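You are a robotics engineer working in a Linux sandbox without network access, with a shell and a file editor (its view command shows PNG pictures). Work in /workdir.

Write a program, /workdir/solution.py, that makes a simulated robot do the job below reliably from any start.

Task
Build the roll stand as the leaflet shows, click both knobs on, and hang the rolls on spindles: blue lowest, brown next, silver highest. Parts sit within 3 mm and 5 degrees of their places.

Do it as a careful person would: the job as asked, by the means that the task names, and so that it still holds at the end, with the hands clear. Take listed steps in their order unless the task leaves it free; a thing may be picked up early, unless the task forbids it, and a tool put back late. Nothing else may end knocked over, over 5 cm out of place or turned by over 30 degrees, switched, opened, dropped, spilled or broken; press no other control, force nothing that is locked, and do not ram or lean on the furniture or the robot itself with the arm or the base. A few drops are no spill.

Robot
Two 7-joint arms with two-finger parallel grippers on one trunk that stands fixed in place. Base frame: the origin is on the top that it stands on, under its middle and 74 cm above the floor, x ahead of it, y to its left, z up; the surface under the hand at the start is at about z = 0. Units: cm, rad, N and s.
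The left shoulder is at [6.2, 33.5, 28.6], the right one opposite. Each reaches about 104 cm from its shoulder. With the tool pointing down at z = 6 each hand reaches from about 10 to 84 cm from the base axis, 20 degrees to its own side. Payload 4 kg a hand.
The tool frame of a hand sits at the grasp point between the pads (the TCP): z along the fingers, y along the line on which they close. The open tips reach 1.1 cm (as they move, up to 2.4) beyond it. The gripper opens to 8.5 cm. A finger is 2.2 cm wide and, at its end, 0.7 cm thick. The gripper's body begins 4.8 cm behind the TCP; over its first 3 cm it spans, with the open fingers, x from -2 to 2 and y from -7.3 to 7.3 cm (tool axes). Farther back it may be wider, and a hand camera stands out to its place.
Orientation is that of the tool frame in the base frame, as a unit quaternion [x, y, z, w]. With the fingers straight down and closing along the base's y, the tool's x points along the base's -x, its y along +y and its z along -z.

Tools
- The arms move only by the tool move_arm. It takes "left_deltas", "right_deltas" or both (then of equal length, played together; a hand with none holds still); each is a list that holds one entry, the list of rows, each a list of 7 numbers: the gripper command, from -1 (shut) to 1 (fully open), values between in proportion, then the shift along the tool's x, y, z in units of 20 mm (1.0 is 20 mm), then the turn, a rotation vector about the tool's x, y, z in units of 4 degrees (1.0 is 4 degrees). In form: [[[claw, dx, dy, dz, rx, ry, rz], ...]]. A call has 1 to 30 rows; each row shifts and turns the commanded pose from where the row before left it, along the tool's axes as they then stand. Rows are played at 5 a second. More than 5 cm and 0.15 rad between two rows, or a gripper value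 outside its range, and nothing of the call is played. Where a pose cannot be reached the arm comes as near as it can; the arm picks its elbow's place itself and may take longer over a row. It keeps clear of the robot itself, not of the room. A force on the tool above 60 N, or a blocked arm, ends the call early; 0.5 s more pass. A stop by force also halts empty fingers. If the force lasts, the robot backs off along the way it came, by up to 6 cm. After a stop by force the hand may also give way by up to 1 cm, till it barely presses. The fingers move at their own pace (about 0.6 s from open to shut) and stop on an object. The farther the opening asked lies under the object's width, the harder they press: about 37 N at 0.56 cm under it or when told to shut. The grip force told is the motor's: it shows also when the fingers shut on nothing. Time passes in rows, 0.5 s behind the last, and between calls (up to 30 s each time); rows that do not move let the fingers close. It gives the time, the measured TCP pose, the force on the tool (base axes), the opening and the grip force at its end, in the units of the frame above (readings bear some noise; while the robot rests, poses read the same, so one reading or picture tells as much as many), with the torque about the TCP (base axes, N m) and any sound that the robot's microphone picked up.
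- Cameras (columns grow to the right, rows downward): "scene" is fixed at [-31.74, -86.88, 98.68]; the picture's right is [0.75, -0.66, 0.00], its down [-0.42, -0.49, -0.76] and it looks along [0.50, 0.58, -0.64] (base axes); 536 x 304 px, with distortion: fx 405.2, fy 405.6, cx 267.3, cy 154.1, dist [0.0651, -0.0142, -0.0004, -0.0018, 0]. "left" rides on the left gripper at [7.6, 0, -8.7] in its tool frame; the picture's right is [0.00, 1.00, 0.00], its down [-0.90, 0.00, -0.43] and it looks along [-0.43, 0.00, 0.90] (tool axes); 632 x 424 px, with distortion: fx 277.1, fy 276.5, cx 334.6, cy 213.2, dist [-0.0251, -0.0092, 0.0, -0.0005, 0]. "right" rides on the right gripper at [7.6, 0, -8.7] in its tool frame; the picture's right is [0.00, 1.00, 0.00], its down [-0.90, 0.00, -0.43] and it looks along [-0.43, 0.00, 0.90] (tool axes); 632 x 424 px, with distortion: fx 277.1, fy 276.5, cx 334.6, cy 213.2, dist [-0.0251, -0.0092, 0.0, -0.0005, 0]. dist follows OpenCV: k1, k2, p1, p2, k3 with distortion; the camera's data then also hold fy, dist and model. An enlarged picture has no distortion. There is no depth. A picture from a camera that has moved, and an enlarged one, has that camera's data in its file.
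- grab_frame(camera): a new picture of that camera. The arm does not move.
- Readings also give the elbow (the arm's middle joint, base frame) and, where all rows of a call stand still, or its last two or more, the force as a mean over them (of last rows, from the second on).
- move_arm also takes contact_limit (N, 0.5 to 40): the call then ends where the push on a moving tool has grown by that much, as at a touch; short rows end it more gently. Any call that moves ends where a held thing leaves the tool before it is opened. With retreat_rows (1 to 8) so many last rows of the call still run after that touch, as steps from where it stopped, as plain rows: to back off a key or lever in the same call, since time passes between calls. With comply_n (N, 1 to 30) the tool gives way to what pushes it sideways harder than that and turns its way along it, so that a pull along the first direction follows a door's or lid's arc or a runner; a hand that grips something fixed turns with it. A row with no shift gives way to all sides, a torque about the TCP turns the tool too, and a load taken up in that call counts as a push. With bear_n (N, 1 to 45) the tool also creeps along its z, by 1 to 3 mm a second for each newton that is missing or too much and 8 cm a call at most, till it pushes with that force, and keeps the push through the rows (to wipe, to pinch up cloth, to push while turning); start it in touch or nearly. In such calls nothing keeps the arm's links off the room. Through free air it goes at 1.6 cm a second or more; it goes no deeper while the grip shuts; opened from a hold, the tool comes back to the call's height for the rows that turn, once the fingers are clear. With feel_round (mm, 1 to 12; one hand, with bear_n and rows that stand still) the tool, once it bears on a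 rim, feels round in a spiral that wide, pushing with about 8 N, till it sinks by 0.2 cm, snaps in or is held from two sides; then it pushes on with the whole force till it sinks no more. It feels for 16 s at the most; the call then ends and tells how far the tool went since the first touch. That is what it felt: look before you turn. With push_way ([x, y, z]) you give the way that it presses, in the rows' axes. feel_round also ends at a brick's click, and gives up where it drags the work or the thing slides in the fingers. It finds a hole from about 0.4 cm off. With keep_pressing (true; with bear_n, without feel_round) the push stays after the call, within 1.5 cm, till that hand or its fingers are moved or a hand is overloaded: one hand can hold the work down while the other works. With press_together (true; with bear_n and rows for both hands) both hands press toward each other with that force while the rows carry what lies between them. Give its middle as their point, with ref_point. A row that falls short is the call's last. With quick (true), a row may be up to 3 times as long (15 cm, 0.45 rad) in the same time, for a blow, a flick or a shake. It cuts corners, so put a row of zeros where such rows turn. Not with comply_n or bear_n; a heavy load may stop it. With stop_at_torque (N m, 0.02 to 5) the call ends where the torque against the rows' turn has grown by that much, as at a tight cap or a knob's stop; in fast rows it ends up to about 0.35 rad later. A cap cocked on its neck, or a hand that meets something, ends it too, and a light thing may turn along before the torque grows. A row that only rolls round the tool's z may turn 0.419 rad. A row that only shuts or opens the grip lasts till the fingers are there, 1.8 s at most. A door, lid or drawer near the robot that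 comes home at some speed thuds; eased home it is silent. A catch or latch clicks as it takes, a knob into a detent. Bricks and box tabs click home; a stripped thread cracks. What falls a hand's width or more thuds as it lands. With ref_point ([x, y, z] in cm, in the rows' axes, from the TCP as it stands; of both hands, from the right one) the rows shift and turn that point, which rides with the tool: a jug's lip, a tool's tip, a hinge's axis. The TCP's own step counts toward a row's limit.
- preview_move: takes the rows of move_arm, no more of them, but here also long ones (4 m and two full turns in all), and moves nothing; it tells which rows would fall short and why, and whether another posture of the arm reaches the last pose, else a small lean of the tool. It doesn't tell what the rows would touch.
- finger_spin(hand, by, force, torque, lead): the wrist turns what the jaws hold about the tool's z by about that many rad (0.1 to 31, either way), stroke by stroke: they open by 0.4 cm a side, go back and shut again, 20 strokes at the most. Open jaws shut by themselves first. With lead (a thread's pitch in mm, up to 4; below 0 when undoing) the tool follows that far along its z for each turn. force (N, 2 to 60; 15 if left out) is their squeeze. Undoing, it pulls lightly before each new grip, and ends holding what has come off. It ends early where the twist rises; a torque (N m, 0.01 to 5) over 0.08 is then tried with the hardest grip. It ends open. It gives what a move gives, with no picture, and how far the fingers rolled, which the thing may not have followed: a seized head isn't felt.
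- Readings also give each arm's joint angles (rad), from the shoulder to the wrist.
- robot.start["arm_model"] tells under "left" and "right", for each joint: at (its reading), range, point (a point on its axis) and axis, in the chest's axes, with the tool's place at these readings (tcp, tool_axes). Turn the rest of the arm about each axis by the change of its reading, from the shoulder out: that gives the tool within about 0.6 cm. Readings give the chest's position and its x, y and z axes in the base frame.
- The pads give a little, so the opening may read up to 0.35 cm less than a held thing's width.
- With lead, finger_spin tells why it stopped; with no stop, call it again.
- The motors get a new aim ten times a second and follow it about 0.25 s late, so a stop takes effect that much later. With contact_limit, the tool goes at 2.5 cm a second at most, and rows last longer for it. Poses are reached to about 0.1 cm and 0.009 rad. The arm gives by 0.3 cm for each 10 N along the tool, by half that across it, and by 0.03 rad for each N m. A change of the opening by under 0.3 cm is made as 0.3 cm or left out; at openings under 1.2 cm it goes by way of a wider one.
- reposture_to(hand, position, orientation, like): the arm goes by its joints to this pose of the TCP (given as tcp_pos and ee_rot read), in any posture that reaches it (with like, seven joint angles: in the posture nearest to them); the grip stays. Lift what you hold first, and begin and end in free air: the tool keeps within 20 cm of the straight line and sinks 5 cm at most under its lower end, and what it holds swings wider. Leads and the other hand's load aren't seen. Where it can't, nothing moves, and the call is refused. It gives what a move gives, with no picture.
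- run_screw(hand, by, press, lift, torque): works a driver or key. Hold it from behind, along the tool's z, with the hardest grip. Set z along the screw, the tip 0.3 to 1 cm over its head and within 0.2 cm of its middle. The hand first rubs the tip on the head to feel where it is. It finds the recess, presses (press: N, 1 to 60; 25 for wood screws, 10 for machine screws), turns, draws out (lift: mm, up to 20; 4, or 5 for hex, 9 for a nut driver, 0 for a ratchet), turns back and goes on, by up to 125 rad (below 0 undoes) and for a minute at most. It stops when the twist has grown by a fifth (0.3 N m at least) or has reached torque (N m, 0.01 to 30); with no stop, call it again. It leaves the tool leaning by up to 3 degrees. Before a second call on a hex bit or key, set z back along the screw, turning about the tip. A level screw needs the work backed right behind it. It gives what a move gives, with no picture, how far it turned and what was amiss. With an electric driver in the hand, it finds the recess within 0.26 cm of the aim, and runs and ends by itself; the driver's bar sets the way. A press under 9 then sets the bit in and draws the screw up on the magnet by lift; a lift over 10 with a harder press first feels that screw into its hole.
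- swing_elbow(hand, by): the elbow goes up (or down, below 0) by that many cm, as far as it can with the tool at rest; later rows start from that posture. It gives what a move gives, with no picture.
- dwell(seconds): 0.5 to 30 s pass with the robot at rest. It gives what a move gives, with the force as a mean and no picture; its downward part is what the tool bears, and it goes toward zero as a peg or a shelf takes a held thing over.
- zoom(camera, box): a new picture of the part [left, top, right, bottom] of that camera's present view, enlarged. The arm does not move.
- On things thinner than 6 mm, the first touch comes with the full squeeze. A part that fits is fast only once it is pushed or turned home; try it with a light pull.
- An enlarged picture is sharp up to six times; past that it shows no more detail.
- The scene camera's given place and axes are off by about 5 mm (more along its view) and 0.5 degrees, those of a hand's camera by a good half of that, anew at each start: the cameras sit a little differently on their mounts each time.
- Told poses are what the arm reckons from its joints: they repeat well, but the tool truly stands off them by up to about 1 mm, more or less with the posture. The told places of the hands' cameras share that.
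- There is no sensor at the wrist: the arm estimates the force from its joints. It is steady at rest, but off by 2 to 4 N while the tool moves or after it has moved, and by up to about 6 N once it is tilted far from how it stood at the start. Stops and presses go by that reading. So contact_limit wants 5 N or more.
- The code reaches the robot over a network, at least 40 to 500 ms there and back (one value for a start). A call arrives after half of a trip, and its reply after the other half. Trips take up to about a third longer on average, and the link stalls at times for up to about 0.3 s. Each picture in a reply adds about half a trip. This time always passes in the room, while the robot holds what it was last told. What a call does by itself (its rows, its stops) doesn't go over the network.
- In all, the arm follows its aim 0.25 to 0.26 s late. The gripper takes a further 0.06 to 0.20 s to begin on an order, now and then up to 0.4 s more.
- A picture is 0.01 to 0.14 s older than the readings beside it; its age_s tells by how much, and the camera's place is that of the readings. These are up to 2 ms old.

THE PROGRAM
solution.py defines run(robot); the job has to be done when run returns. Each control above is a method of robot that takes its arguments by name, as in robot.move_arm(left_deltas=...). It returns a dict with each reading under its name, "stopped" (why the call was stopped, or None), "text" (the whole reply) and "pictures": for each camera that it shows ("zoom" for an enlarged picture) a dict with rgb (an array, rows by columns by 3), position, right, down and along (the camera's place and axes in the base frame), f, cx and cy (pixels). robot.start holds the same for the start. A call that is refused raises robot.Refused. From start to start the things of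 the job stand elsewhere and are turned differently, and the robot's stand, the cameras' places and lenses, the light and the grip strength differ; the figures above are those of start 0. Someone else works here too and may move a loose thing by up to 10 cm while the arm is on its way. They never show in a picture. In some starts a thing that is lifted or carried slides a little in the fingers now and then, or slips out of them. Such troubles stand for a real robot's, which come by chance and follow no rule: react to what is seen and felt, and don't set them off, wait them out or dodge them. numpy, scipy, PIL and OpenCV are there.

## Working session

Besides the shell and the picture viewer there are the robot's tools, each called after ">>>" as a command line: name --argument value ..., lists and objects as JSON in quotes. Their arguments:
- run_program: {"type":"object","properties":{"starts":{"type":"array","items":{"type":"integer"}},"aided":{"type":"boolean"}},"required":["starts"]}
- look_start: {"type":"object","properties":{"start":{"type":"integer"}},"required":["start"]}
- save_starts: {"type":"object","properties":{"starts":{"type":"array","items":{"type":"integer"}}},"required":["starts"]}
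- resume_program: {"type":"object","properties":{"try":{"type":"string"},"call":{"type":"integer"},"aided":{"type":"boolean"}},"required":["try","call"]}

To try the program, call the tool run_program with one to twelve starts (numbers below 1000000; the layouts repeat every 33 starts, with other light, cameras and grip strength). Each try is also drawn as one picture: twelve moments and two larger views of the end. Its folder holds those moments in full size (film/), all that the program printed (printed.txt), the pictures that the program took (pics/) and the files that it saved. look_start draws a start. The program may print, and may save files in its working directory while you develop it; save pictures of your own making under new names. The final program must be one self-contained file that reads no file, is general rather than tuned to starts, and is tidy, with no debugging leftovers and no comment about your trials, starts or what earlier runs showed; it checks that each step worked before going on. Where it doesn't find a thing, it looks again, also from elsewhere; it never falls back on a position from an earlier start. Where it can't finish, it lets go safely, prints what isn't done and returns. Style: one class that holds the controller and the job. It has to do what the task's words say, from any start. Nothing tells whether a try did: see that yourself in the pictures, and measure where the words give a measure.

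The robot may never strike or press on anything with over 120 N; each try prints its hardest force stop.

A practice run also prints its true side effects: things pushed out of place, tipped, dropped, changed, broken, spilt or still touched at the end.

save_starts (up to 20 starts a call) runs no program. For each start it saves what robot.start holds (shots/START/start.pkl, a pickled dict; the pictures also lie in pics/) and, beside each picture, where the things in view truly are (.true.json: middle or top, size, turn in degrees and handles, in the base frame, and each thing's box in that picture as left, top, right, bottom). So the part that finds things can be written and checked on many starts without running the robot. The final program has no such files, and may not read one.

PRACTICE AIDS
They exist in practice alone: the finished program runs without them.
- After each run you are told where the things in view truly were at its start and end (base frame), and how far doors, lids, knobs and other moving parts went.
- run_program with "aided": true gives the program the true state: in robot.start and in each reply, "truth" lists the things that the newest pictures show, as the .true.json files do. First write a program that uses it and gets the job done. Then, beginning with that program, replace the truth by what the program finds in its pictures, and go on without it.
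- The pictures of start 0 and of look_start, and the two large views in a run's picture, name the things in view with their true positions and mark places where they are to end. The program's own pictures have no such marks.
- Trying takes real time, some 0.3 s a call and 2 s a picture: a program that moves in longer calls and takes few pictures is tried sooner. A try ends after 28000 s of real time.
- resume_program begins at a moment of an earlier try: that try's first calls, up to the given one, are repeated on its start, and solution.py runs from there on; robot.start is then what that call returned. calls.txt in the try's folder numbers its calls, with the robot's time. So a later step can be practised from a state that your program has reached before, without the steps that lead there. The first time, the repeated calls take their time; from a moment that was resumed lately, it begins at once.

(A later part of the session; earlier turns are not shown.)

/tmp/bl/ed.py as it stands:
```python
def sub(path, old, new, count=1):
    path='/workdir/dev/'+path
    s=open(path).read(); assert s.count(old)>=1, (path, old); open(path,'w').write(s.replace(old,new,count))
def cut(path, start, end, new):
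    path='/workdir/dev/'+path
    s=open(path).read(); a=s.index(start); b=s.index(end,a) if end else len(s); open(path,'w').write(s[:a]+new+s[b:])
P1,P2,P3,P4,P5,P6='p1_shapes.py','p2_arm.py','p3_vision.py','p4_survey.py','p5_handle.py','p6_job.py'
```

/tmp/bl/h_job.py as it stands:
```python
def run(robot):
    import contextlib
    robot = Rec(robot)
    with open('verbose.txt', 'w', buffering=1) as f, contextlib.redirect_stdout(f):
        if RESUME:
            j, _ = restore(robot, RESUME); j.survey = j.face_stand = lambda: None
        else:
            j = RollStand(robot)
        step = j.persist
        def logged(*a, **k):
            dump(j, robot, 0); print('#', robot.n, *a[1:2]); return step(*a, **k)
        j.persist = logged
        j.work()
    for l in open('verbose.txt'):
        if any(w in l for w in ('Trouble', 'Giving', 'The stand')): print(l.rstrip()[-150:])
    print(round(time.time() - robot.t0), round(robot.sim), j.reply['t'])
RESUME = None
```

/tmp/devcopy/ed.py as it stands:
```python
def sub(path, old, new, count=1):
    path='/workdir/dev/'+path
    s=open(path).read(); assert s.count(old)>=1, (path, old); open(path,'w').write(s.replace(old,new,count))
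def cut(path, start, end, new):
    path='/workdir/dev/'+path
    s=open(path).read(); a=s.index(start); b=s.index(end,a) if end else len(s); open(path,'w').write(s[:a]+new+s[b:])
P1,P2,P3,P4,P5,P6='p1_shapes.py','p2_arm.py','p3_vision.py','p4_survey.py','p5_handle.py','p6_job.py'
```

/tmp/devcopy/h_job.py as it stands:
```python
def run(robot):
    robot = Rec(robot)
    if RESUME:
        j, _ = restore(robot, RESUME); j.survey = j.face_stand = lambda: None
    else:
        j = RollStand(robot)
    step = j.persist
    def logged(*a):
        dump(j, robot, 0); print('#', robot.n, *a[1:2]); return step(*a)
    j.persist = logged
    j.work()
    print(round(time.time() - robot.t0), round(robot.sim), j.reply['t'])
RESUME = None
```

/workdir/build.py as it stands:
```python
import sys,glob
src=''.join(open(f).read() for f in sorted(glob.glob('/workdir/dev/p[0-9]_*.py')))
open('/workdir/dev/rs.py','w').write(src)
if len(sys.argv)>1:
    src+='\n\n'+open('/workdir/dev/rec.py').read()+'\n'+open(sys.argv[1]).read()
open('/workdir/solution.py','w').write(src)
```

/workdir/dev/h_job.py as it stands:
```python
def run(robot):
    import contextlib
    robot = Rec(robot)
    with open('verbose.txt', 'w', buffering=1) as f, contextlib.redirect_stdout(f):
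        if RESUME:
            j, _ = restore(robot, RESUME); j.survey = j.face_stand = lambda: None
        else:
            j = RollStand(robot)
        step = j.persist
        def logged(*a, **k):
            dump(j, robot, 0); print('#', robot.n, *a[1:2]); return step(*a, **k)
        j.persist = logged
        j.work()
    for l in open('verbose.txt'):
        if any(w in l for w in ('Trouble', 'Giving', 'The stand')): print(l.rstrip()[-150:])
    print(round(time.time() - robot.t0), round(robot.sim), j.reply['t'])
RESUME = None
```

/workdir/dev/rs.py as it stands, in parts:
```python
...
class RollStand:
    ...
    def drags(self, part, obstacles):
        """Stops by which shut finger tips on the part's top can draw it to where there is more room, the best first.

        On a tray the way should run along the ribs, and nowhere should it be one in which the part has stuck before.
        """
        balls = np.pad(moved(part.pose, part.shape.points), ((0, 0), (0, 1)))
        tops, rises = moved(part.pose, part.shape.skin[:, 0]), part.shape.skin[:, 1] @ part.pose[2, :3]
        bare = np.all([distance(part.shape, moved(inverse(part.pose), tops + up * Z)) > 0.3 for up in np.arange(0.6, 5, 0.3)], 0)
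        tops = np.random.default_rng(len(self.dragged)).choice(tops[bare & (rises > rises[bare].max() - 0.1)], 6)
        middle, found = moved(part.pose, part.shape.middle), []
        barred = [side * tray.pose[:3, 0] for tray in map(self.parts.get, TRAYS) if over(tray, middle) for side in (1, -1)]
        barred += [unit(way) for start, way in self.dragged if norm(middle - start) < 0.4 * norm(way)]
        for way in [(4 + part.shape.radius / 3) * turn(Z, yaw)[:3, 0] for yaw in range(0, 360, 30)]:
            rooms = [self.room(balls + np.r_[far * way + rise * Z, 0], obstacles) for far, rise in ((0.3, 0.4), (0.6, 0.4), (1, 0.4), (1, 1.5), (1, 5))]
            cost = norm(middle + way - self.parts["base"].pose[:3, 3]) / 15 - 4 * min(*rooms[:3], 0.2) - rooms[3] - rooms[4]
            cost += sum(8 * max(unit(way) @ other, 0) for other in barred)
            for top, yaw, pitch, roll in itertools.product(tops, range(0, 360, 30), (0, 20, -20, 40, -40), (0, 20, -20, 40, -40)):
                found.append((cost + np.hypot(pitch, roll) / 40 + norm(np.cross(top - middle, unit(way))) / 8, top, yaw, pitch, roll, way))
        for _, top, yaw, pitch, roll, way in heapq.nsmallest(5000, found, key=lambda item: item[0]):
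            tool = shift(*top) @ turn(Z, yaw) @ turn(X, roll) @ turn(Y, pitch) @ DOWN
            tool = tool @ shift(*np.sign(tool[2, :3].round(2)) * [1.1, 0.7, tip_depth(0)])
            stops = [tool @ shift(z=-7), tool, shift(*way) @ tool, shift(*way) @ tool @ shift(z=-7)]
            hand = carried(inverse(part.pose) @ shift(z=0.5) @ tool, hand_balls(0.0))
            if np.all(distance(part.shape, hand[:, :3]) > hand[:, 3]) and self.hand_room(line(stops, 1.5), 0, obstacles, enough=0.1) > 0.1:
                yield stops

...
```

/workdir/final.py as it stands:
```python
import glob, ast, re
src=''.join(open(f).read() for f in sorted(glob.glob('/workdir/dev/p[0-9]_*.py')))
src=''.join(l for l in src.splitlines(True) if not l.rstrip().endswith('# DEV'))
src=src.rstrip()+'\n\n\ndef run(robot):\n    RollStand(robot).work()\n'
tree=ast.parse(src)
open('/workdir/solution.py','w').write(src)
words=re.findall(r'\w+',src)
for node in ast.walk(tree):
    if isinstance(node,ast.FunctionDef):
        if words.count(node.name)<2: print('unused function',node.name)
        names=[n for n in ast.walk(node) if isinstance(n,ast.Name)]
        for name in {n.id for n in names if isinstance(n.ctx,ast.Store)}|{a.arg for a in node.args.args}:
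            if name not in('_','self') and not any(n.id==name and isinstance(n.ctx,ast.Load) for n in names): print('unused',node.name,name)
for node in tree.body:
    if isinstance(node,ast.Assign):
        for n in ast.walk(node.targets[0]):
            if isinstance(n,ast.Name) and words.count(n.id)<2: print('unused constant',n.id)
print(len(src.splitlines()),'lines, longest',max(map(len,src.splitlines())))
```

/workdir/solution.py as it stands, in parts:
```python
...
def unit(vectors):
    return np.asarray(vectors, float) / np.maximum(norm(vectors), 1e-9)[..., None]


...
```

```bash
cd /workdir && cat dev/p6_job.py; cat dev/t_rail.py; cat meas.py; cat ends3.txt | head -30
```

```text
    # ------------------------------------------------------------ building the stand

    def stand(self):
        """The base, flat on the bench, with all that is in its place, as one body."""
        base, built = self.parts["base"], [part for part in self.parts.values() if part.place is not None]
        base.pose = levelled(base.pose)
        for part in built:
            part.pose = base.pose @ part.place
        return self.body([base] + built, (0.25, 0.25, 0.15, 0.15, 0.15, 0.6))

    def spare(self, kind):
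        """The parts of a kind that are not in their places yet."""
        return [part for part in self.parts.values() if part.kind == kind and part.place is None]

    def goals(self, kind, place):
        """The poses in which to let go of a part for this place; a roll may sink the last bit by itself."""
        lifts = (0.3, 1.0, 1.7, 2.2, 2.5) if kind in SEATS else (0.0,)
        return [pose for lift in lifts for pose in twins(kind, shift(z=lift) @ self.parts["base"].pose @ place)]

    def take(self, parts, goals, hands=HANDS):
        """One of the parts, held for the goals by one of these hands: the one in hand already, a strayed one, or the easiest."""
        parts = list(filter(self.holder, parts)) or [part for part in parts if part.strayed] or parts
        part = parts[0]
        if not self.holder(part):
            plan = self.best_plan(parts, goals, hands)
            for hand in HANDS:
                if plan is None and self.holds[hand]:
                    self.set_down(hand)
                    raise Trouble(f"the {hand} hand is needed for the {part.kind}")
            if (plan := plan or self.best_plan(parts, [], HANDS, makeshifts)) is None:
                self.drag_clear(part)
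                raise Trouble(f"no hand could take the {part.name} where it lay")
            self.pick(plan)
            part = plan.part
        for last_chance in (False, False, True):
            hand = self.holder(part)
            if part.kind == "knob" or hand in hands and self.suits(hand, part, goals, self.present_hold(part)):
                return part
            if not last_chance:
                self.hand_over(part, goals)
        raise Trouble(f"neither hand gets a good hold on the {part.name}")

    @staticmethod
    def present_hold(part):
        return Record(**{**vars(part.hold), "pose": inverse(part.grip)})

    def best_plan(self, parts, goals, hands=HANDS, ways=holds):
        plans = [self.plan(part, goals, [hand for hand in hands if not self.holds[hand]], ways) for part in parts]
        return min(filter(None, plans), key=lambda plan: plan.cost, default=None)

    def face_stand(self):
        """The base is alike both ways round; chooses the way in which the arms can best do the rest."""
        base, parts, ways = self.parts["base"], self.parts, []
        for pose in (base.pose, base.pose @ turn(Z, 180)):
            self.parts = {name: Record(**vars(part)) for name, part in parts.items()}
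            self.parts["base"].pose, costs = pose, []
            for kind, places in PLACES.items():
                for part, place in zip(self.spare(kind), places):
                    plan = self.plan(part, self.goals(kind, place))
                    costs.append(plan.cost if plan else 8.0 if kind in ("panel", "knob") else 20.0)
                    part.pose = pose @ place
            ways.append((costs, pose))
        print("facing", *[np.round(costs, 1) for costs, _ in ways])  # DEV
        self.parts, (costs, base.pose) = parts, min(ways, key=lambda way: sum(way[0]))
        if costs[0] > costs[1]:
            self.steps[:2] = self.steps[1::-1]

    def aim(self, hand, part, place, offset):
        """Brings the part to this offset from its place on the stand; gives the tool's pose for the place itself."""
        base = self.parts["base"]
        for least in (0.17, 0.1, 0.1):
            last = base.pose
            views = self.sight(hand, bodies=[self.stand()])
            score, seen = self.match_all(self.stand().parts, views)
            print("  stand %.2f" % score)  # DEV
            if score * seen < least * (seen - 8) and not self.stand_checked:
                base.pose = last
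                raise Trouble("the stand is not where it was")
            above = base.pose @ shift(*offset) @ place @ inverse(part.grip)
            off = gap(self.tool[hand], above)
            self.home_in(hand, above)
            if norm(off[:3]) < 0.3 and norm(off[3:]) < 1.0:
                break
        return base.pose @ place @ inverse(part.grip)

    def press(self, hand, force, **options):
        """Bears straight down with this force for a moment."""
        self.play(hand, [self.tool[hand]] * 3, bear_n=force, push_way=(-self.tool[hand][2, :3]).tolist(), **options)

    def misfit(self, part, place):
        """How far, at most, any point of the part lies from where it belongs."""
        goal = self.parts["base"].pose @ place
        points = part.shape.points if part.shape.solids[0].span else np.outer(part.shape.points[:, 0], X)
        return norm(moved(part.pose, points) - moved(goal, points)).max()

    def overview(self, hand):
        """A view of the whole stand, from its front if the arm can get there."""
        base = self.parts["base"].pose
        return self.glance(hand, moved(base, 8 * Z), 28, 25, heading(base[:3, 1]) + np.array([0, 30, -30, 60, -60, 90, -90]))

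    def amiss(self, parts, places, views):
        """Those of the parts that the views do not show in their places."""
        bodies = [self.stand()]
        for part, place in zip(parts, places):
            part.pose = self.parts["base"].pose @ place
            bodies.append(self.body([part], HUNG if part.kind in SEATS else SEATED))
        for body in bodies:
            self.snap(body, views)
        self.fit(bodies, views)
        for part, place in zip(parts, places):  # DEV
            print("  confirm", part.name, round(self.match(part, views)[0], 2), round(self.misfit(part, place), 2), gap(place, inverse(self.parts["base"].pose) @ part.pose))  # DEV
        return [part for part, place in zip(parts, places)
                if self.match(part, views)[0] < 0.5 * SURE[part.kind] or self.misfit(part, place) > (0.9 if part.kind in SEATS else 0.6)]

    def confirm(self, hand, parts, places, views):
        """Checks that the parts which were let go sit in their places, in doubt also from further off; gives their offsets."""
        if self.amiss(parts, places, views) and self.amiss(parts, places, self.overview(hand) or views):
            for part in parts:
                part.lost, part.place = True, None
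            raise Trouble(f"the {parts[0].name} does not sit in its place")
        offsets = np.array([(inverse(self.parts["base"].pose) @ part.pose - place)[:3, 3] for part, place in zip(parts, places)])
        for part, place in zip(parts, places):
            part.place, part.strayed = place, False
        self.stand()
        return offsets

    def bring(self, part, goals):
        """Takes the held part to just above the easiest of these poses; gives that in the stand's axes, and the tool's pose for it."""
        hand = self.holder(part)
        goal = easiest(self.deliveries(hand, part, goals, self.present_hold(part), self.joints[hand]))[1]
        if goal is None:
            self.set_down(hand)
            raise Trouble(f"the {part.name} cannot be put in as it was held")
        stops = self.delivery(part.kind, goal @ inverse(part.grip))
        self.go(hand, stops)
        return self.come_in(part, goal, stops)

    def come_in(self, part, goal, stops):
        """Goes on from the first of these stops to the last one before the goal; gives the same as bring."""
        hand, place = self.holder(part), inverse(self.parts["base"].pose) @ goal
        self.move(hand, *stops[1:-3], step=2.5)
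        return place, self.aim(hand, part, place, ENTRIES[part.kind][-1])

    def supply(self, kind, goals):
        """The parts to choose from.  If none can go straight there, a knob is moved first, and a panel comes from the other slot."""
        parts = self.spare(kind)
        if kind == "knob":
            self.stand_up_knobs()
        if kind not in ("knob", "panel") or any(map(self.holder, parts)) or self.best_plan(parts, goals):
            return parts
        if kind == "knob":
            self.relay(parts[0], goals)
        elif not any(part.strayed for part in parts):
            return [self.parts["panel 1"], self.parts["panel 2"]]
        return parts

    def fit_on(self, kind, place):
        """Puts a part of the stand in its place."""
        part = self.take(self.supply(kind, self.goals(kind, place)), self.goals(kind, place))
        hand = self.holder(part)
        place, target = self.bring(part, self.goals(kind, place))
        if kind == "knob":
            self.click_on(hand, part, target)
        elif kind == "tie":
            self.lay_on(hand, part, place, target)
        else:
            self.slot_in(hand, part, place, target)
        self.confirm(hand, [part], [place], [self.look(hand)])

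    def slot_in(self, hand, part, place, target):
        """Lowers the part into its slot or notches, if need be feeling for them, and lets go."""
        self.lower(hand, target, 8)
        print("  lower", round(self.tool[hand][2, 3] - target[2, 3], 2), self.reply[hand + "_force"], bool(self.reply["stopped"]))  # DEV
        for options in ({}, {"feel_round": 3}, {"feel_round": 4}):
            if self.tool[hand][2, 3] > target[2, 3] + 0.5:
                self.press(hand, 12 if options else 6, **options)
                print("  feel", options, gap(target, self.tool[hand]))  # DEV
        self.sight(hand, bodies=[self.stand()])
        print("  misfit", round(self.misfit(part, place), 2))  # DEV
        if self.misfit(part, place) > 0.75:
            raise Trouble(f"the {part.name} does not go in")
        self.release(hand)

    def lay_on(self, hand, tie, place, target):
        """Lowers the tie bar over both studs and lets go; for the far stud, which is out of sight, it is also tried a little askew."""
        for twist in (0, 0.5, -0.5):
            if twist:
                self.move(hand, shift(z=3) @ self.tool[hand], step=0.7)
                target = self.aim(hand, tie, place @ shift(SLOT_X) @ turn(Z, twist) @ shift(-SLOT_X), ENTRIES["tie"][-1])
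            self.lower(hand, target, 8)
            print("  lower", round(self.tool[hand][2, 3] - target[2, 3], 2), self.reply[hand + "_force"], bool(self.reply["stopped"]))  # DEV
            self.sight(hand, bodies=[self.stand()])
            print("  misfit", round(self.misfit(tie, place), 2))  # DEV
            if self.misfit(tie, place) < 1.5:
                return self.release(hand)
        raise Trouble("the tie bar does not go over its studs")

    def detour(self, knob, goals, lying):
        """A plan for setting a knob down on the stand where it can be taken on to its stud: upright, or at first lying."""
        last, base = knob.pose, self.parts["base"].pose
        for spot in KNOB_SPOTS + [(0, STUD_Y, KNOB_LEVELS[3])] * (not lying and not self.spare("tie")):
            plan = self.plan(knob, [base @ shift(*spot) @ turn(Z, yaw) @ stance for yaw in range(0, 360, 30)
                                    for stance in ([turn(X, 0), turn(X, 180)] if lying else [ON_END])])
            if plan:
                knob.pose = plan.goal
                leads_on = self.detour(knob, goals, False) if lying else self.plan(knob, goals)
                knob.pose = last
                if leads_on:
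                    return plan
        return None

    def relay(self, knob, goals):
        """Brings a knob one step nearer to standing upright where a hand can take it to one of the goals."""
        plan = self.detour(knob, goals, False) or self.detour(knob, goals, True)
        if plan is None:
            self.drag_clear(knob)
            raise Trouble(f"no hand could take the {knob.name} where it lay")
        self.pick(plan)
        self.lower(plan.hand, self.bring(knob, twins("knob", plan.goal))[1], 8)
        self.release(plan.hand)
        self.examine(knob)

    def stand_up_knobs(self):
        """Turns the loose knobs upright."""
        goals = [goal for place in PLACES["knob"] for goal in self.goals("knob", place)]
        for knob in self.spare("knob"):
            if self.holder(knob) and not upright(knob.home):
                self.set_down(self.holder(knob))
            for _ in range(4):
                if not self.holder(knob) and not upright(knob.pose):
                    self.relay(knob, goals)

    def feel_for_stud(self, hand, target):
        """Touches down where the stud is likeliest to be until the bore goes over it; a near miss sinks a little into the bevel."""
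        odds, misfits, levels = -0.5 * norm(NEARBY / 0.16) ** 2, 0.0, []
        for _ in range(40):
            trial = shift(*NEARBY[np.argmax(odds - misfits)]) @ target
            self.home_in(hand, shift(z=1.6) @ trial)
            height = self.lower(hand, trial, 6, 0.0)
            print(f"  ({(self.tool[hand] - target)[:2, 3]} {height:.2f})", end="")  # DEV
            if height < 0.6:
                return shift(z=-height) @ self.tool[hand]
            away = norm(NEARBY - (self.tool[hand] - target)[:2, 3])
            odds += np.log(1 - 0.9 * np.exp(-(away / 0.1) ** 4))
            levels.append(height + 0.13 / (1 + (away / 0.19) ** 6))
            misfits = 0.5 * len(levels) * np.var(levels, 0) / 0.06 ** 2
        raise Trouble("the knob does not find its stud")

    def click_on(self, hand, knob, target):
        """Pushes the knob down its stud until it snaps, if need be with the finger tips on its top."""
        self.heard = ""
        seated = self.feel_for_stud(hand, target)
        self.lower(hand, seated, 30, 1.2)
        print("  push", gap(seated, self.tool[hand])[2], self.reply[hand + "_force"], self.heard)  # DEV
        top = moved(seated @ knob.grip, KNOB_HEIGHT / 2 * X)
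        self.release(hand)
        if "snap" not in self.heard:
            away = self.tool[hand]
            pressing = shift(*top - moved(away, tip_depth(0) * Z)) @ away
            self.fingers(hand, 0)
            self.move(hand, shift(z=2) @ pressing)
            self.lower(hand, pressing, 38, 1.3)
            print("  press", gap(pressing, self.tool[hand])[2], self.reply[hand + "_force"], self.heard)  # DEV
            self.play(hand, line([self.tool[hand], shift(z=2) @ pressing, away], 1.5))
            self.fingers(hand, knob.shape.width + RELEASE)
        if "snap" not in self.heard:
            knob.lost = True
            raise Trouble("the knob did not click")

    # ------------------------------------------------------------ hanging the rolls

    def carrying_way(self, roll, place, tool, joints):
        """Where to let go of the held roll, and poses that lead there from this pose and posture with it kept level; or None."""
        hand, hold, goals = self.holder(roll), self.present_hold(roll), self.goals(roll.kind, place)
< truncated lines 276-284 >
...load, 1.0) >= 1.0 and self.passable(hand, joints, way + stops[1:], obstacles):
                    return goal, way + stops[1:]
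        return None

    def thread(self, roll, spindle, place):
        """Pushes the spindle through the roll until both ends stand out alike, and leaves it lying there."""
        hand, other, ways = self.holder(spindle), self.holder(roll), []
        self.visit(hand, [shift(z=MEETING_HEIGHT + 2 - self.tool[hand][2, 3]) @ self.tool[hand]], alone=False)
        self.sight(hand)
        for spin, flip in itertools.product((0, 45, 80), (0, 180)):
            stops = [turn(Z, flip) @ turn(X, -spin) @ shift(*at) @ inverse(spindle.grip) for at in (ASIDE, ALONGSIDE, ASIDE, BEFORE, THROUGH)]
            ways.append(Record(cost=spin / 30, stops=stops + [stops[-1] @ shift(z=-7)], opening=spindle.hold.width + RELEASE))
        self.meet(roll, ways, lambda tool, posture: (self.carrying_way(roll, place, tool, posture) or (None, None))[1])
        self.sight(hand)
        if angle(spindle.pose[:3, 0], Z) > 105:
            raise Trouble("the spindle has sunk in the fingers, and would catch in the stand")

        def tool_at(*offset):
            axis = roll.pose[:3, 0] * np.sign(roll.pose[:3, 0] @ spindle.pose[:3, 0])
            return frame(axis, spindle.pose[:3, 1], roll.pose[:3, 3]) @ shift(*offset) @ inverse(spindle.grip)

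        self.move(hand, tool_at(*ALONGSIDE))
        for _ in range(2):
            self.sight(other, hand)
        self.move(hand, tool_at(*ASIDE), tool_at(*BEFORE))
        self.home_in(hand, tool_at(*BEFORE))
        before = self.match(roll, [self.look(other)])[0]
        if before < 0.6 * SURE[roll.kind]:
            raise Trouble(f"the {roll.name} roll has shifted in the fingers")
        stopped = self.play(hand, line([self.tool[hand], tool_at(*BEGUN)], 0.5), contact_limit=7)
        after = self.match(roll, [self.look(other)])[0]
        print("  begun", round(before, 2), round(after, 2), stopped)  # DEV
        if stopped or after < 0.8 * before or self.play(hand, line([self.tool[hand], tool_at(*THROUGH)], 1.0), contact_limit=8):
            self.move(hand, tool_at(*BEFORE), step=1.0)
            raise Trouble("the spindle does not go into the roll")
        self.sight(other, hand)
        print("  thread", gap(tool_at(*THROUGH) @ spindle.grip, spindle.pose), self.reply[hand + "_force"])  # DEV
        short = gap(spindle.pose, tool_at(*THROUGH) @ spindle.grip)[0]
        if abs(short) > 0.12:
            self.move(hand, spindle.pose @ shift(0.8 * short) @ inverse(spindle.grip))
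        self.release(hand)
        self.holds[other].append(spindle)
        spindle.grip = spindle.taken = roll.taken = roll.grip
        spindle.pose = roll.pose

    def effort(self, hand, roll, place):
        """How hard it is for this hand to take and hang the roll, and for the other to take a spindle."""
        plans = self.best_plan([roll], self.goals(roll.kind, place), [hand]), self.best_plan(self.spare("spindle"), [], [OTHER[hand]])
        return sum(plan.cost if plan else 50.0 for plan in plans)

    def roll_hand(self, roll, place):
        """The hand that is to hang the roll."""
        for hand in HANDS:
            if self.holds[hand]:
                return hand if self.holds[hand][0] is roll else OTHER[hand]
        return min(HANDS, key=lambda hand: self.effort(hand, roll, place))

    def hang(self, kind, place):
        """Puts a spindle through a roll, and lays it in its notches."""
        roll = self.parts[kind]
        hand = self.roll_hand(roll, place)
        if not self.inside(roll) and any(spindle.strayed for spindle in self.spare("spindle")):
            self.take(self.spare("spindle"), [], [OTHER[hand]])
        self.take([roll], self.goals(kind, place), [hand])
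        if not any(abs((inverse(roll.pose) @ spindle.pose)[0, 3]) < 0.3 for spindle in self.inside(roll)):
            self.thread(roll, self.take(self.spare("spindle"), [], [OTHER[hand]]), place)
        spindle, grip = self.holds[hand][1], roll.grip
        if found := self.carrying_way(roll, place, self.tool[hand], self.joints[hand]):
            self.make_way(hand, self.follow(hand, self.joints[hand], line(found[1], 3.0))[::-4])
        goal, target = self.come_in(roll, *found) if found else self.bring(roll, self.goals(kind, place))
        print("  hang", np.round(angle(target[:3, 2], -Z)), round(goal[2, 3] - place[2, 3], 1), bool(found), self.reply["t"])  # DEV
        if norm(gap(grip, roll.grip)[3:]) > 8:
            raise Trouble(f"the {kind} roll has swung round in the fingers, and its spindle may have slid")
        self.lower(hand, target, 7, 0.0)
        self.sight(hand, bodies=[self.stand()])
        print("  lower", round(self.tool[hand][2, 3] - target[2, 3], 2), self.reply[hand + "_force"], bool(self.reply["stopped"]), round(self.misfit(roll, goal), 2))  # DEV
        if self.misfit(roll, goal) > 0.9:
            raise Trouble(f"the {kind} roll's spindle does not go into its notches")
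        self.release(hand)
        place = frame(goal[:3, 0], goal[:3, 1], place[:3, 3])
        self.centre(hand, [roll, spindle], [place, shift(z=SAG) @ place])

    def centre(self, hand, parts, places):
        """Checks a roll and its spindle on the stand, and slides them along the notches while they are off the middle."""
        for last_look in (False, False, True):
            off = self.confirm(hand, parts, places, [self.look(hand)] + self.overview(hand))[:, 0]
            if last_look or abs(off).max() < 0.15 or abs(off.mean()) < 0.09 or not (plan := self.plan(parts[1], [])):
                return
            hand = plan.hand
            self.seize(plan)
            back = -1.15 * off.mean() * self.parts["base"].pose[:3, 0]
            self.play(hand, line([self.tool[hand], shift(*back) @ self.tool[hand]], 0.1), contact_limit=8)
            self.release(hand)

    def look_over(self):
        """Checks that the later steps have left each roll and its spindle where they hung."""
        spindles = [part for part in self.parts.values() if part.kind == "spindle"]
        for roll in map(self.parts.get, SEATS):
            hand = min(HANDS, key=lambda side: norm(self.tool[side][:3, 3] - roll.pose[:3, 3]))
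            spindle = min(spindles, key=lambda part: norm(part.pose[:3, 3] - roll.pose[:3, 3]))
            if roll.place is not None:
                self.centre(hand, [roll, spindle], [roll.place, shift(z=SAG) @ roll.place])

    # ------------------------------------------------------------ the job

    def remaining(self):
        """The steps that are not done yet, in the leaflet's order."""
        filled = [part.place[:3, 3] for part in self.parts.values() if part.place is not None]
        return [(kind, place) for kind, place in self.steps if not any(norm(at - place[:3, 3]) < 0.1 for at in filled)]

    def recover(self, afresh):
        """Takes the hands out of the work, and finds out where things are now; to start afresh it sets down what they hold."""
        for hand in HANDS:
            self.withdraw(hand)
        for hand in HANDS:
            if self.holds[hand] and not self.holds[OTHER[hand]]:
                self.show(hand)
        self.find_stand()
        self.find_lost()
        for hand in HANDS:
            if afresh and (load := self.holds[hand]):
                self.set_down(hand)
                for part in load:
                    part.lost = True
        self.find_lost()

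    def find_lost(self):
        for part in sorted(self.parts.values(), key=lambda part: part.kind == "spindle"):
            if part.lost:
                self.find_again(part)

    def persist(self, step, *arguments, tries=12, recovery=True):
        """Does one step, and after a trouble tries it again; tells whether it worked."""
        self.shunned, self.stand_checked = [], False
        for attempt in range(tries):
            try:
                if attempt and recovery:
                    self.recover(afresh=attempt % 3 == 0)
                step(*arguments)
                return True
            except (Trouble, self.robot.Refused) as trouble:
                print(f"Trouble: {trouble}.")
        return False

    def leave(self):
        """Sets down what the hands still hold, and takes them clear."""
        for hand in HANDS:
            try:
                self.withdraw(hand)
                if self.holds[hand]:
                    self.set_down(hand)
            except (Trouble, self.robot.Refused) as trouble:
                print(f"Trouble: {trouble}.")

    def work(self):
        try:
            if not self.persist(self.survey, tries=2, recovery=False):
                raise Trouble("not all parts could be found")
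            self.persist(self.stand_up_knobs)
            self.face_stand()
            for _ in range(len(self.steps) + 4):
                for kind, place in self.remaining()[:1]:
                    if not self.persist(self.hang if kind in SEATS else self.fit_on, kind, place):
                        raise Trouble(f"the {kind} could not be put in its place")
                    if not self.remaining():
                        self.persist(self.look_over, tries=4)
            if self.remaining():
                raise Trouble("parts have to be taken out again as fast as they are put in")
            print("The stand is built and the three rolls hang on it.")
        except Trouble as trouble:
            print(f"Giving up: {trouble}. Not in place: {', '.join(kind for kind, _ in self.remaining())}.")
        self.leave()
from t_blind import *
import __main__, types
def case(ck):
    out=io.StringIO(); t=time.time(); res=[]
    with contextlib.redirect_stdout(out):
        r,j=setup(830); k,d=pickle.load(open(f'/workdir/runs/041_start830/ck_{ck}.pkl','rb'))
        j.parts,j.joints,j.tool,j.width,j.limits,j.steps,j.fixtures=[d[a] for a in 'parts joints tool width limits steps fixtures'.split()]; r.q={h:j.joints[h].copy() for h in HANDS}; r.w=dict(j.width)
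        for p in j.parts.values(): p.shape=SHAPES[p.kind]
        s=j.parts['rail']; print('rail',s.pose[:3,3],s.pose[:3,1])
        for n in range(4):
            s.lost=False
            try: j.fit_on(*j.remaining()[0]); res.append('OK'); break
            except Trouble as e:
                res.append(str(e)[:20])
                if j.dragged: s.pose=shift(*0.9*j.dragged[-1][1])@s.pose
                for h in HANDS: j.withdraw(h)
    return f'{ck} {res} cpu={time.time()-t:.0f} '+' | '.join(l.strip() for l in out.getvalue().splitlines() if l.split()[0] in ('rail','meet','drag'))
mv=Fake.move_arm
def move_arm(s,**k):
    o=mv(s,**k)
    for h in HANDS:
        if s.w[h] is None or k.get('bear_n') and h+'_deltas' in k and not s.j.holds[h]: s.w[h]=o[h+'_grip_width']=0.0
    return o
Fake.move_arm=move_arm
if __name__=='__main__':
    with Pool(2) as p:
        for s in p.imap(case,(170,194)): print(s,flush=True)
"""Offsets of the true end places from the nominal ones. Lines: start | base x y yaw | kind x y z yaw; ..."""
import sys, numpy as np
NOM={'p':[(-11.3,0,8.9),(11.3,0,8.9)],'r':[(0,-9.2,4.65)],'t':[(0,9.3,15.1)],'k':[(-11.3,9.3,16.62),(11.3,9.3,16.62)],
     's':[(0,5.5,10.25),(0,0,8.25),(0,-5.5,6.25)],'F':[(0,5.5,9.72)],'B':[(0,0,7.72)],'U':[(0,-5.5,5.72)]}
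for line in sys.stdin:
    if not line.strip(): continue
    n,b,rest=line.split('|'); bx,by,yaw=map(float,b.split())
    items=[(w[0],np.array(list(map(float,w[1:])))) for w in map(str.split,rest.split(';'))]
    P={k:v for k,v in items}
    pp=[v for k,v in items if k=='p']; d=pp[1][:2]-pp[0][:2]; a=np.arctan2(d[1],d[0])
    ex=np.array([np.cos(a),np.sin(a)]); ey=np.array([-ex[1],ex[0]])
    if (P['t'][:2]-[bx,by])@ey<0: ex,ey=-ex,-ey
    out=[];worst=0;wy=0
    for k,v in items:
        q=np.array([(v[:2]-[bx,by])@ex,(v[:2]-[bx,by])@ey,v[2]]); o=min((q-np.array(c) for c in NOM[k]),key=np.linalg.norm)
        dy=0 if k=='k' else abs((v[3]-yaw+45)%90-45); wy=max(wy,dy)
        worst=max(worst,np.linalg.norm(o)); out.append(f'{k}{np.linalg.norm(o)*10:.1f}')
    print(n.strip(),f'worst {worst*10:.1f} mm, {wy:.0f} deg |',' '.join(out))
519|35.6 -6.1 4|p 46.8 -5.3 8.9 -87;p 24.4 -6.8 8.9 -86;s 35.3 -0.6 6.3 -176;U 35.3 -0.7 5.7 -176;s 35.6 -6.1 8.3 4;B 35.7 -6.1 7.7 -177;s 36.1 -11.6 10.3 -176;F 35.9 -11.5 9.7 4;r 35.1 3.1 4.7 4;t 36.1 -15.3 15.1 4;k 47.4 -14.7 16.6 0;k 25.0 -16.2 16.6 0
553|29.8 -11.1 168|p 40.8 -13.4 8.9 -102;p 18.7 -8.7 8.9 -102;s 30.9 -5.7 6.3 168;U 30.9 -5.7 5.7 168;s 28.5 -16.4 10.3 -12;B 29.6 -11.3 7.7 -12;s 29.6 -11.1 8.3 -12;F 28.6 -16.5 9.7 -12;r 31.7 -2.1 4.7 -12;t 27.8 -20.2 15.1 -12;k 38.8 -22.6 16.6 0;k 16.8 -17.9 16.6 0
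574|33.7 6.0 178|p 22.4 6.2 8.9 -92;p 45.0 5.7 8.9 -91;s 33.9 11.4 6.3 179;U 33.9 11.5 5.7 179;s 33.7 5.9 8.3 -2;B 33.7 5.8 7.7 -2;s 33.5 0.4 10.3 178;F 33.6 0.5 9.7 179;r 34.0 15.2 4.7 -2;t 33.6 -3.4 15.1 -1
590|30.3 12.6 84|p 31.5 23.8 8.9 174;p 29.0 1.3 8.9 174;s 35.7 12.0 6.3 -96;U 35.8 12.0 5.7 -96;s 30.2 12.6 8.3 -96;B 30.3 12.5 7.7 -96;s 24.8 13.3 10.3 84;F 24.8 13.2 9.7 -96;r 39.5 11.6 4.7 -96;t 21.0 13.5 15.1 -96;k 19.7 2.3 16.6 0;k 22.2 24.8 16.6 0
625|30.2 10.5 3|p 18.9 9.8 8.9 -87;p 41.5 11.1 8.9 -87;s 29.9 16.0 6.3 -177;U 29.9 16.1 5.7 -177;s 30.3 10.4 8.3 -177;B 30.2 10.4 7.7 -176;s 30.6 5.0 10.3 -176;F 30.6 4.9 9.7 -176;r 29.8 19.7 4.7 3;t 30.6 1.2 15.1 3;k 19.4 0.4 16.6 0;k 41.9 1.8 16.6 0
659|34.6 -10.8 -175|p 23.4 -11.7 8.9 -85;p 45.9 -9.7 8.9 -85;s 34.0 -5.2 6.3 -175;U 34.2 -5.1 5.7 -175;s 35.1 -16.3 10.3 5;B 34.7 -10.7 7.7 -175;s 34.8 -10.8 8.3 -175;F 35.1 -16.4 9.7 5;r 33.8 -1.6 4.7 5;t 35.5 -20.0 15.1 -175;k 46.8 -19.0 16.6 0;k 24.2 -21.1 16.6 0
693|31.6 3.2 -151|p 41.4 8.7 8.9 119;p 21.7 -2.3 8.9 119;s 34.2 -1.6 6.3 -151;U 34.3 -1.6 5.7 29;s 31.5 3.2 8.3 30;B 31.7 3.2 7.7 29;s 28.8 8.0 10.3 -151;F 29.0 8.0 9.7 29;r 36.1 -4.8 4.7 -151;t 27.1 11.4 15.1 -151;k 17.1 5.9 16.6 0;k 36.9 17.0 16.6 0
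727|27.3 18.8 -92|p 27.7 30.1 8.9 178;p 26.9 7.5 8.9 178;s 32.8 18.7 6.3 -92;U 32.7 18.6 5.7 -92;s 27.3 18.9 8.3 -92;B 27.5 18.8 7.7 -92;s 21.8 19.2 10.3 -92;F 21.6 19.1 9.7 88;r 36.5 18.5 4.7 -92;t 18.0 19.2 15.1 -92;k 18.3 30.5 16.6 0;k 17.5 7.9 16.6 0
761|29.5 14.5 62|p 34.8 24.5 8.9 152;p 24.2 4.6 8.9 152;s 34.4 12.0 6.3 -118;U 34.3 12.1 5.7 -118;s 29.6 14.7 8.3 -118;B 29.6 14.5 7.7 -118;s 24.6 17.1 10.3 62;F 24.8 17.3 9.7 -118;r 37.7 10.2 4.7 -118;t 21.4 19.0 15.1 -118;k 26.5 28.9 16.6 0;k 16.0 9.0 16.6 0
796|34.5 -11.9 91|p 34.3 -0.5 8.9 1;p 34.8 -23.2 8.9 1;s 29.0 -11.9 6.3 -89;U 29.0 -12.0 5.7 91;s 40.1 -11.7 10.3 -89;B 34.7 -11.8 7.7 -89;s 34.6 -11.8 8.3 91;F 40.2 -11.7 9.7 91;r 25.4 -12.0 4.7 -89;t 43.8 -11.6 15.1 -89;k 43.7 -0.3 16.6 0;k 44.2 -23.0 16.6 0
865|24.6 -3.6 -91|p 24.8 7.6 8.9 179;p 24.6 -14.9 8.9 179;s 30.1 -3.7 6.3 -91;U 30.1 -3.7 5.7 89;s 24.7 -3.6 8.3 90;B 24.7 -3.7 7.7 89;s 19.2 -3.6 10.3 -90;F 19.3 -3.4 9.7 -90;r 33.9 -3.8 4.7 -90;t 15.4 -3.4 15.1 89;k 15.4 7.8 16.6 0;k 15.2 -14.8 16.6 0
```

```bash
cd /workdir/dev && python3 - <<'EOF'
from ed import *
sub(P5, "cost += sum(8 * max(unit(way) @ other, 0) for other in barred)", "cost += sum(16 * max(unit(way) @ other, 0) for other in barred)")
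EOF
cd /workdir && python3 build.py dev/h_job.py && cd dev && timeout 400 python3 t_rail.py; cd /workdir; cp final_v2.py solution.py
```

```text
170 ['no hand could take t', 'OK'] cpu=9 rail [ 46.029 -21.953   2.286] [-0.728 -0.006  0.686] | drag right [ 45.904 -18.628   5.503] [ 45.904 -27.091   5.503] 0 | rail right 13.47 23 | meet [ 34. -16.  25.] 25 0 -90
194 ['no hand could take t', 'OK'] cpu=6 rail [ 47.136 -22.688   1.879] [-0.948  0.007  0.319] | drag right [ 47.293 -22.99    4.798] [ 47.293 -31.453   4.798] 0 | rail right 8.75 25 | meet [ 34. -16.  25.] 50 45 -150
```

```bash
cd /workdir && python3 build.py && python3 final.py && cp solution.py final_v3.py && cp -r dev dev_bak12 && wc -l solution.py && grep -n "DEV\|pickle\|open(" solution.py; diff final_v2.py final_v3.py
```

```text
unused function __init__
2441 lines, longest 152
2441 solution.py
111a112,115
> def over(tray, point):
>     return abs(moved(inverse(tray.pose), point)[:2]).max() < 15
> 
> 
332a337
> TRAYS = ("left tray", "right tray")
713c718
<         self.shunned = []
---
>         self.shunned, self.dragged = [], []
1283a1289,1293
>     def match_all(self, parts, views):
>         """The same for several parts together, each of which counts by how much of it is in sight."""
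>         scores, seen = np.transpose([self.match(part, views) for part in parts])
>         return scores @ seen / (seen.sum() + 1e-6), seen.sum()
> 
1519c1529
<         for name, side in (("left tray", 1), ("right tray", -1)):
---
>         for name, side in zip(TRAYS, (1, -1)):
1530c1540
<         left, right = (self.parts[name].pose[:3, 3] for name in ("left tray", "right tray"))
---
>         left, right = (self.parts[name].pose[:3, 3] for name in TRAYS)
1540a1551,1572
>     def follow_tray(self, tray, views):
>         """Where the views show that a tray has been shifted, it is taken to be there, with all that lies on it."""
>         parts = self.parts
>         poses = {name: part.pose for name, part in parts.items()
>                  if part.place is None and part.grip is None and not part.lost and over(tray, part.pose[:3, 3])}
>         load = [parts[name] for name in poses]
>         score, seen = self.match_all(load, views)
>         found = [(max(1.5 * score, 0.2), list(poses.values()))]
>         for leader in load if score < 0.25 and seen > 60 else []:
>             last = poses[leader.name]
>             self.parts = {name: part for name, part in parts.items() if part is leader or not (part.lost or name in poses)}
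>             self.find(leader, views, RESTS[leader.kind], [(at - 12, at + 12) for at in last[:2, 3]])
>             self.parts = parts
>             yaw = (heading(leader.pose[:3, 0]) - heading(last[:3, 0]) + 45) % 90 - 45
>             change = shift(*leader.pose[:2, 3]) @ turn(Z, yaw) @ shift(*-last[:2, 3])
>             for part in load:
>                 part.pose = change @ poses[part.name]
>             self.snap(self.body(load, STILL, tray.pose), views)
>             found.append((self.match_all(load, views)[0], [part.pose for part in load]))
>         for part, pose in zip(load, max(found, key=lambda item: item[0])[1]):
>             part.pose = pose
> 
1550a1583,1584
>         for name in TRAYS:
>             self.follow_tray(self.parts[name], views)
1828c1862,1865
<         """Stops by which shut finger tips on the part's top can draw it to where there is more room, the best first."""
---
>         """Stops by which shut finger tips on the part's top can draw it to where there is more room, the best first.
> 
>         On a tray the way should run along the ribs, and nowhere should it be one in which the part has stuck before.
>         """
1831c1868,1869
<         tops = np.random.default_rng(len(self.shunned)).choice(tops[rises > rises.max() - 0.1], 6)
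---
>         bare = np.all([distance(part.shape, moved(inverse(part.pose), tops + up * Z)) > 0.3 for up in np.arange(0.6, 5, 0.3)], 0)
>         tops = np.random.default_rng(len(self.dragged)).choice(tops[bare & (rises > rises[bare].max() - 0.1)], 6)
1832a1871,1872
>         barred = [side * tray.pose[:3, 0] for tray in map(self.parts.get, TRAYS) if over(tray, middle) for side in (1, -1)]
>         barred += [unit(way) for start, way in self.dragged if norm(middle - start) < 0.4 * norm(way)]
1835a1876
>             cost += sum(16 * max(unit(way) @ other, 0) for other in barred)
1842c1883,1884
<             if self.hand_room(line(stops, 1.5), 0, obstacles, enough=0.1) > 0.1:
---
>             hand = carried(inverse(part.pose) @ shift(z=0.5) @ tool, hand_balls(0.0))
>             if np.all(distance(part.shape, hand[:, :3]) > hand[:, 3]) and self.hand_room(line(stops, 1.5), 0, obstacles, enough=0.1) > 0.1:
1849a1892
>                 self.dragged.append((moved(part.pose, part.shape.middle), (stops[2] - stops[1])[:3, 3]))
1854,1855c1897,1898
<                 self.move(hand, stops[1] @ shift(z=-1.5))
<                 self.lower(hand, stops[1], 5, 0.8)
---
>                 self.move(hand, stops[1] @ shift(z=-4))
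>                 self.play(hand, line([self.tool[hand], stops[1], shift(z=-0.8) @ stops[1]], 0.25), contact_limit=5)
2029,2030c2072,2073
<             scores, seen = np.transpose([self.match(each, views) for each in self.stand().parts])
<             if scores @ seen < least * (seen.sum() - 8) and not self.stand_checked:
---
>             score, seen = self.match_all(self.stand().parts, views)
>             if score * seen < least * (seen - 8) and not self.stand_checked:
```

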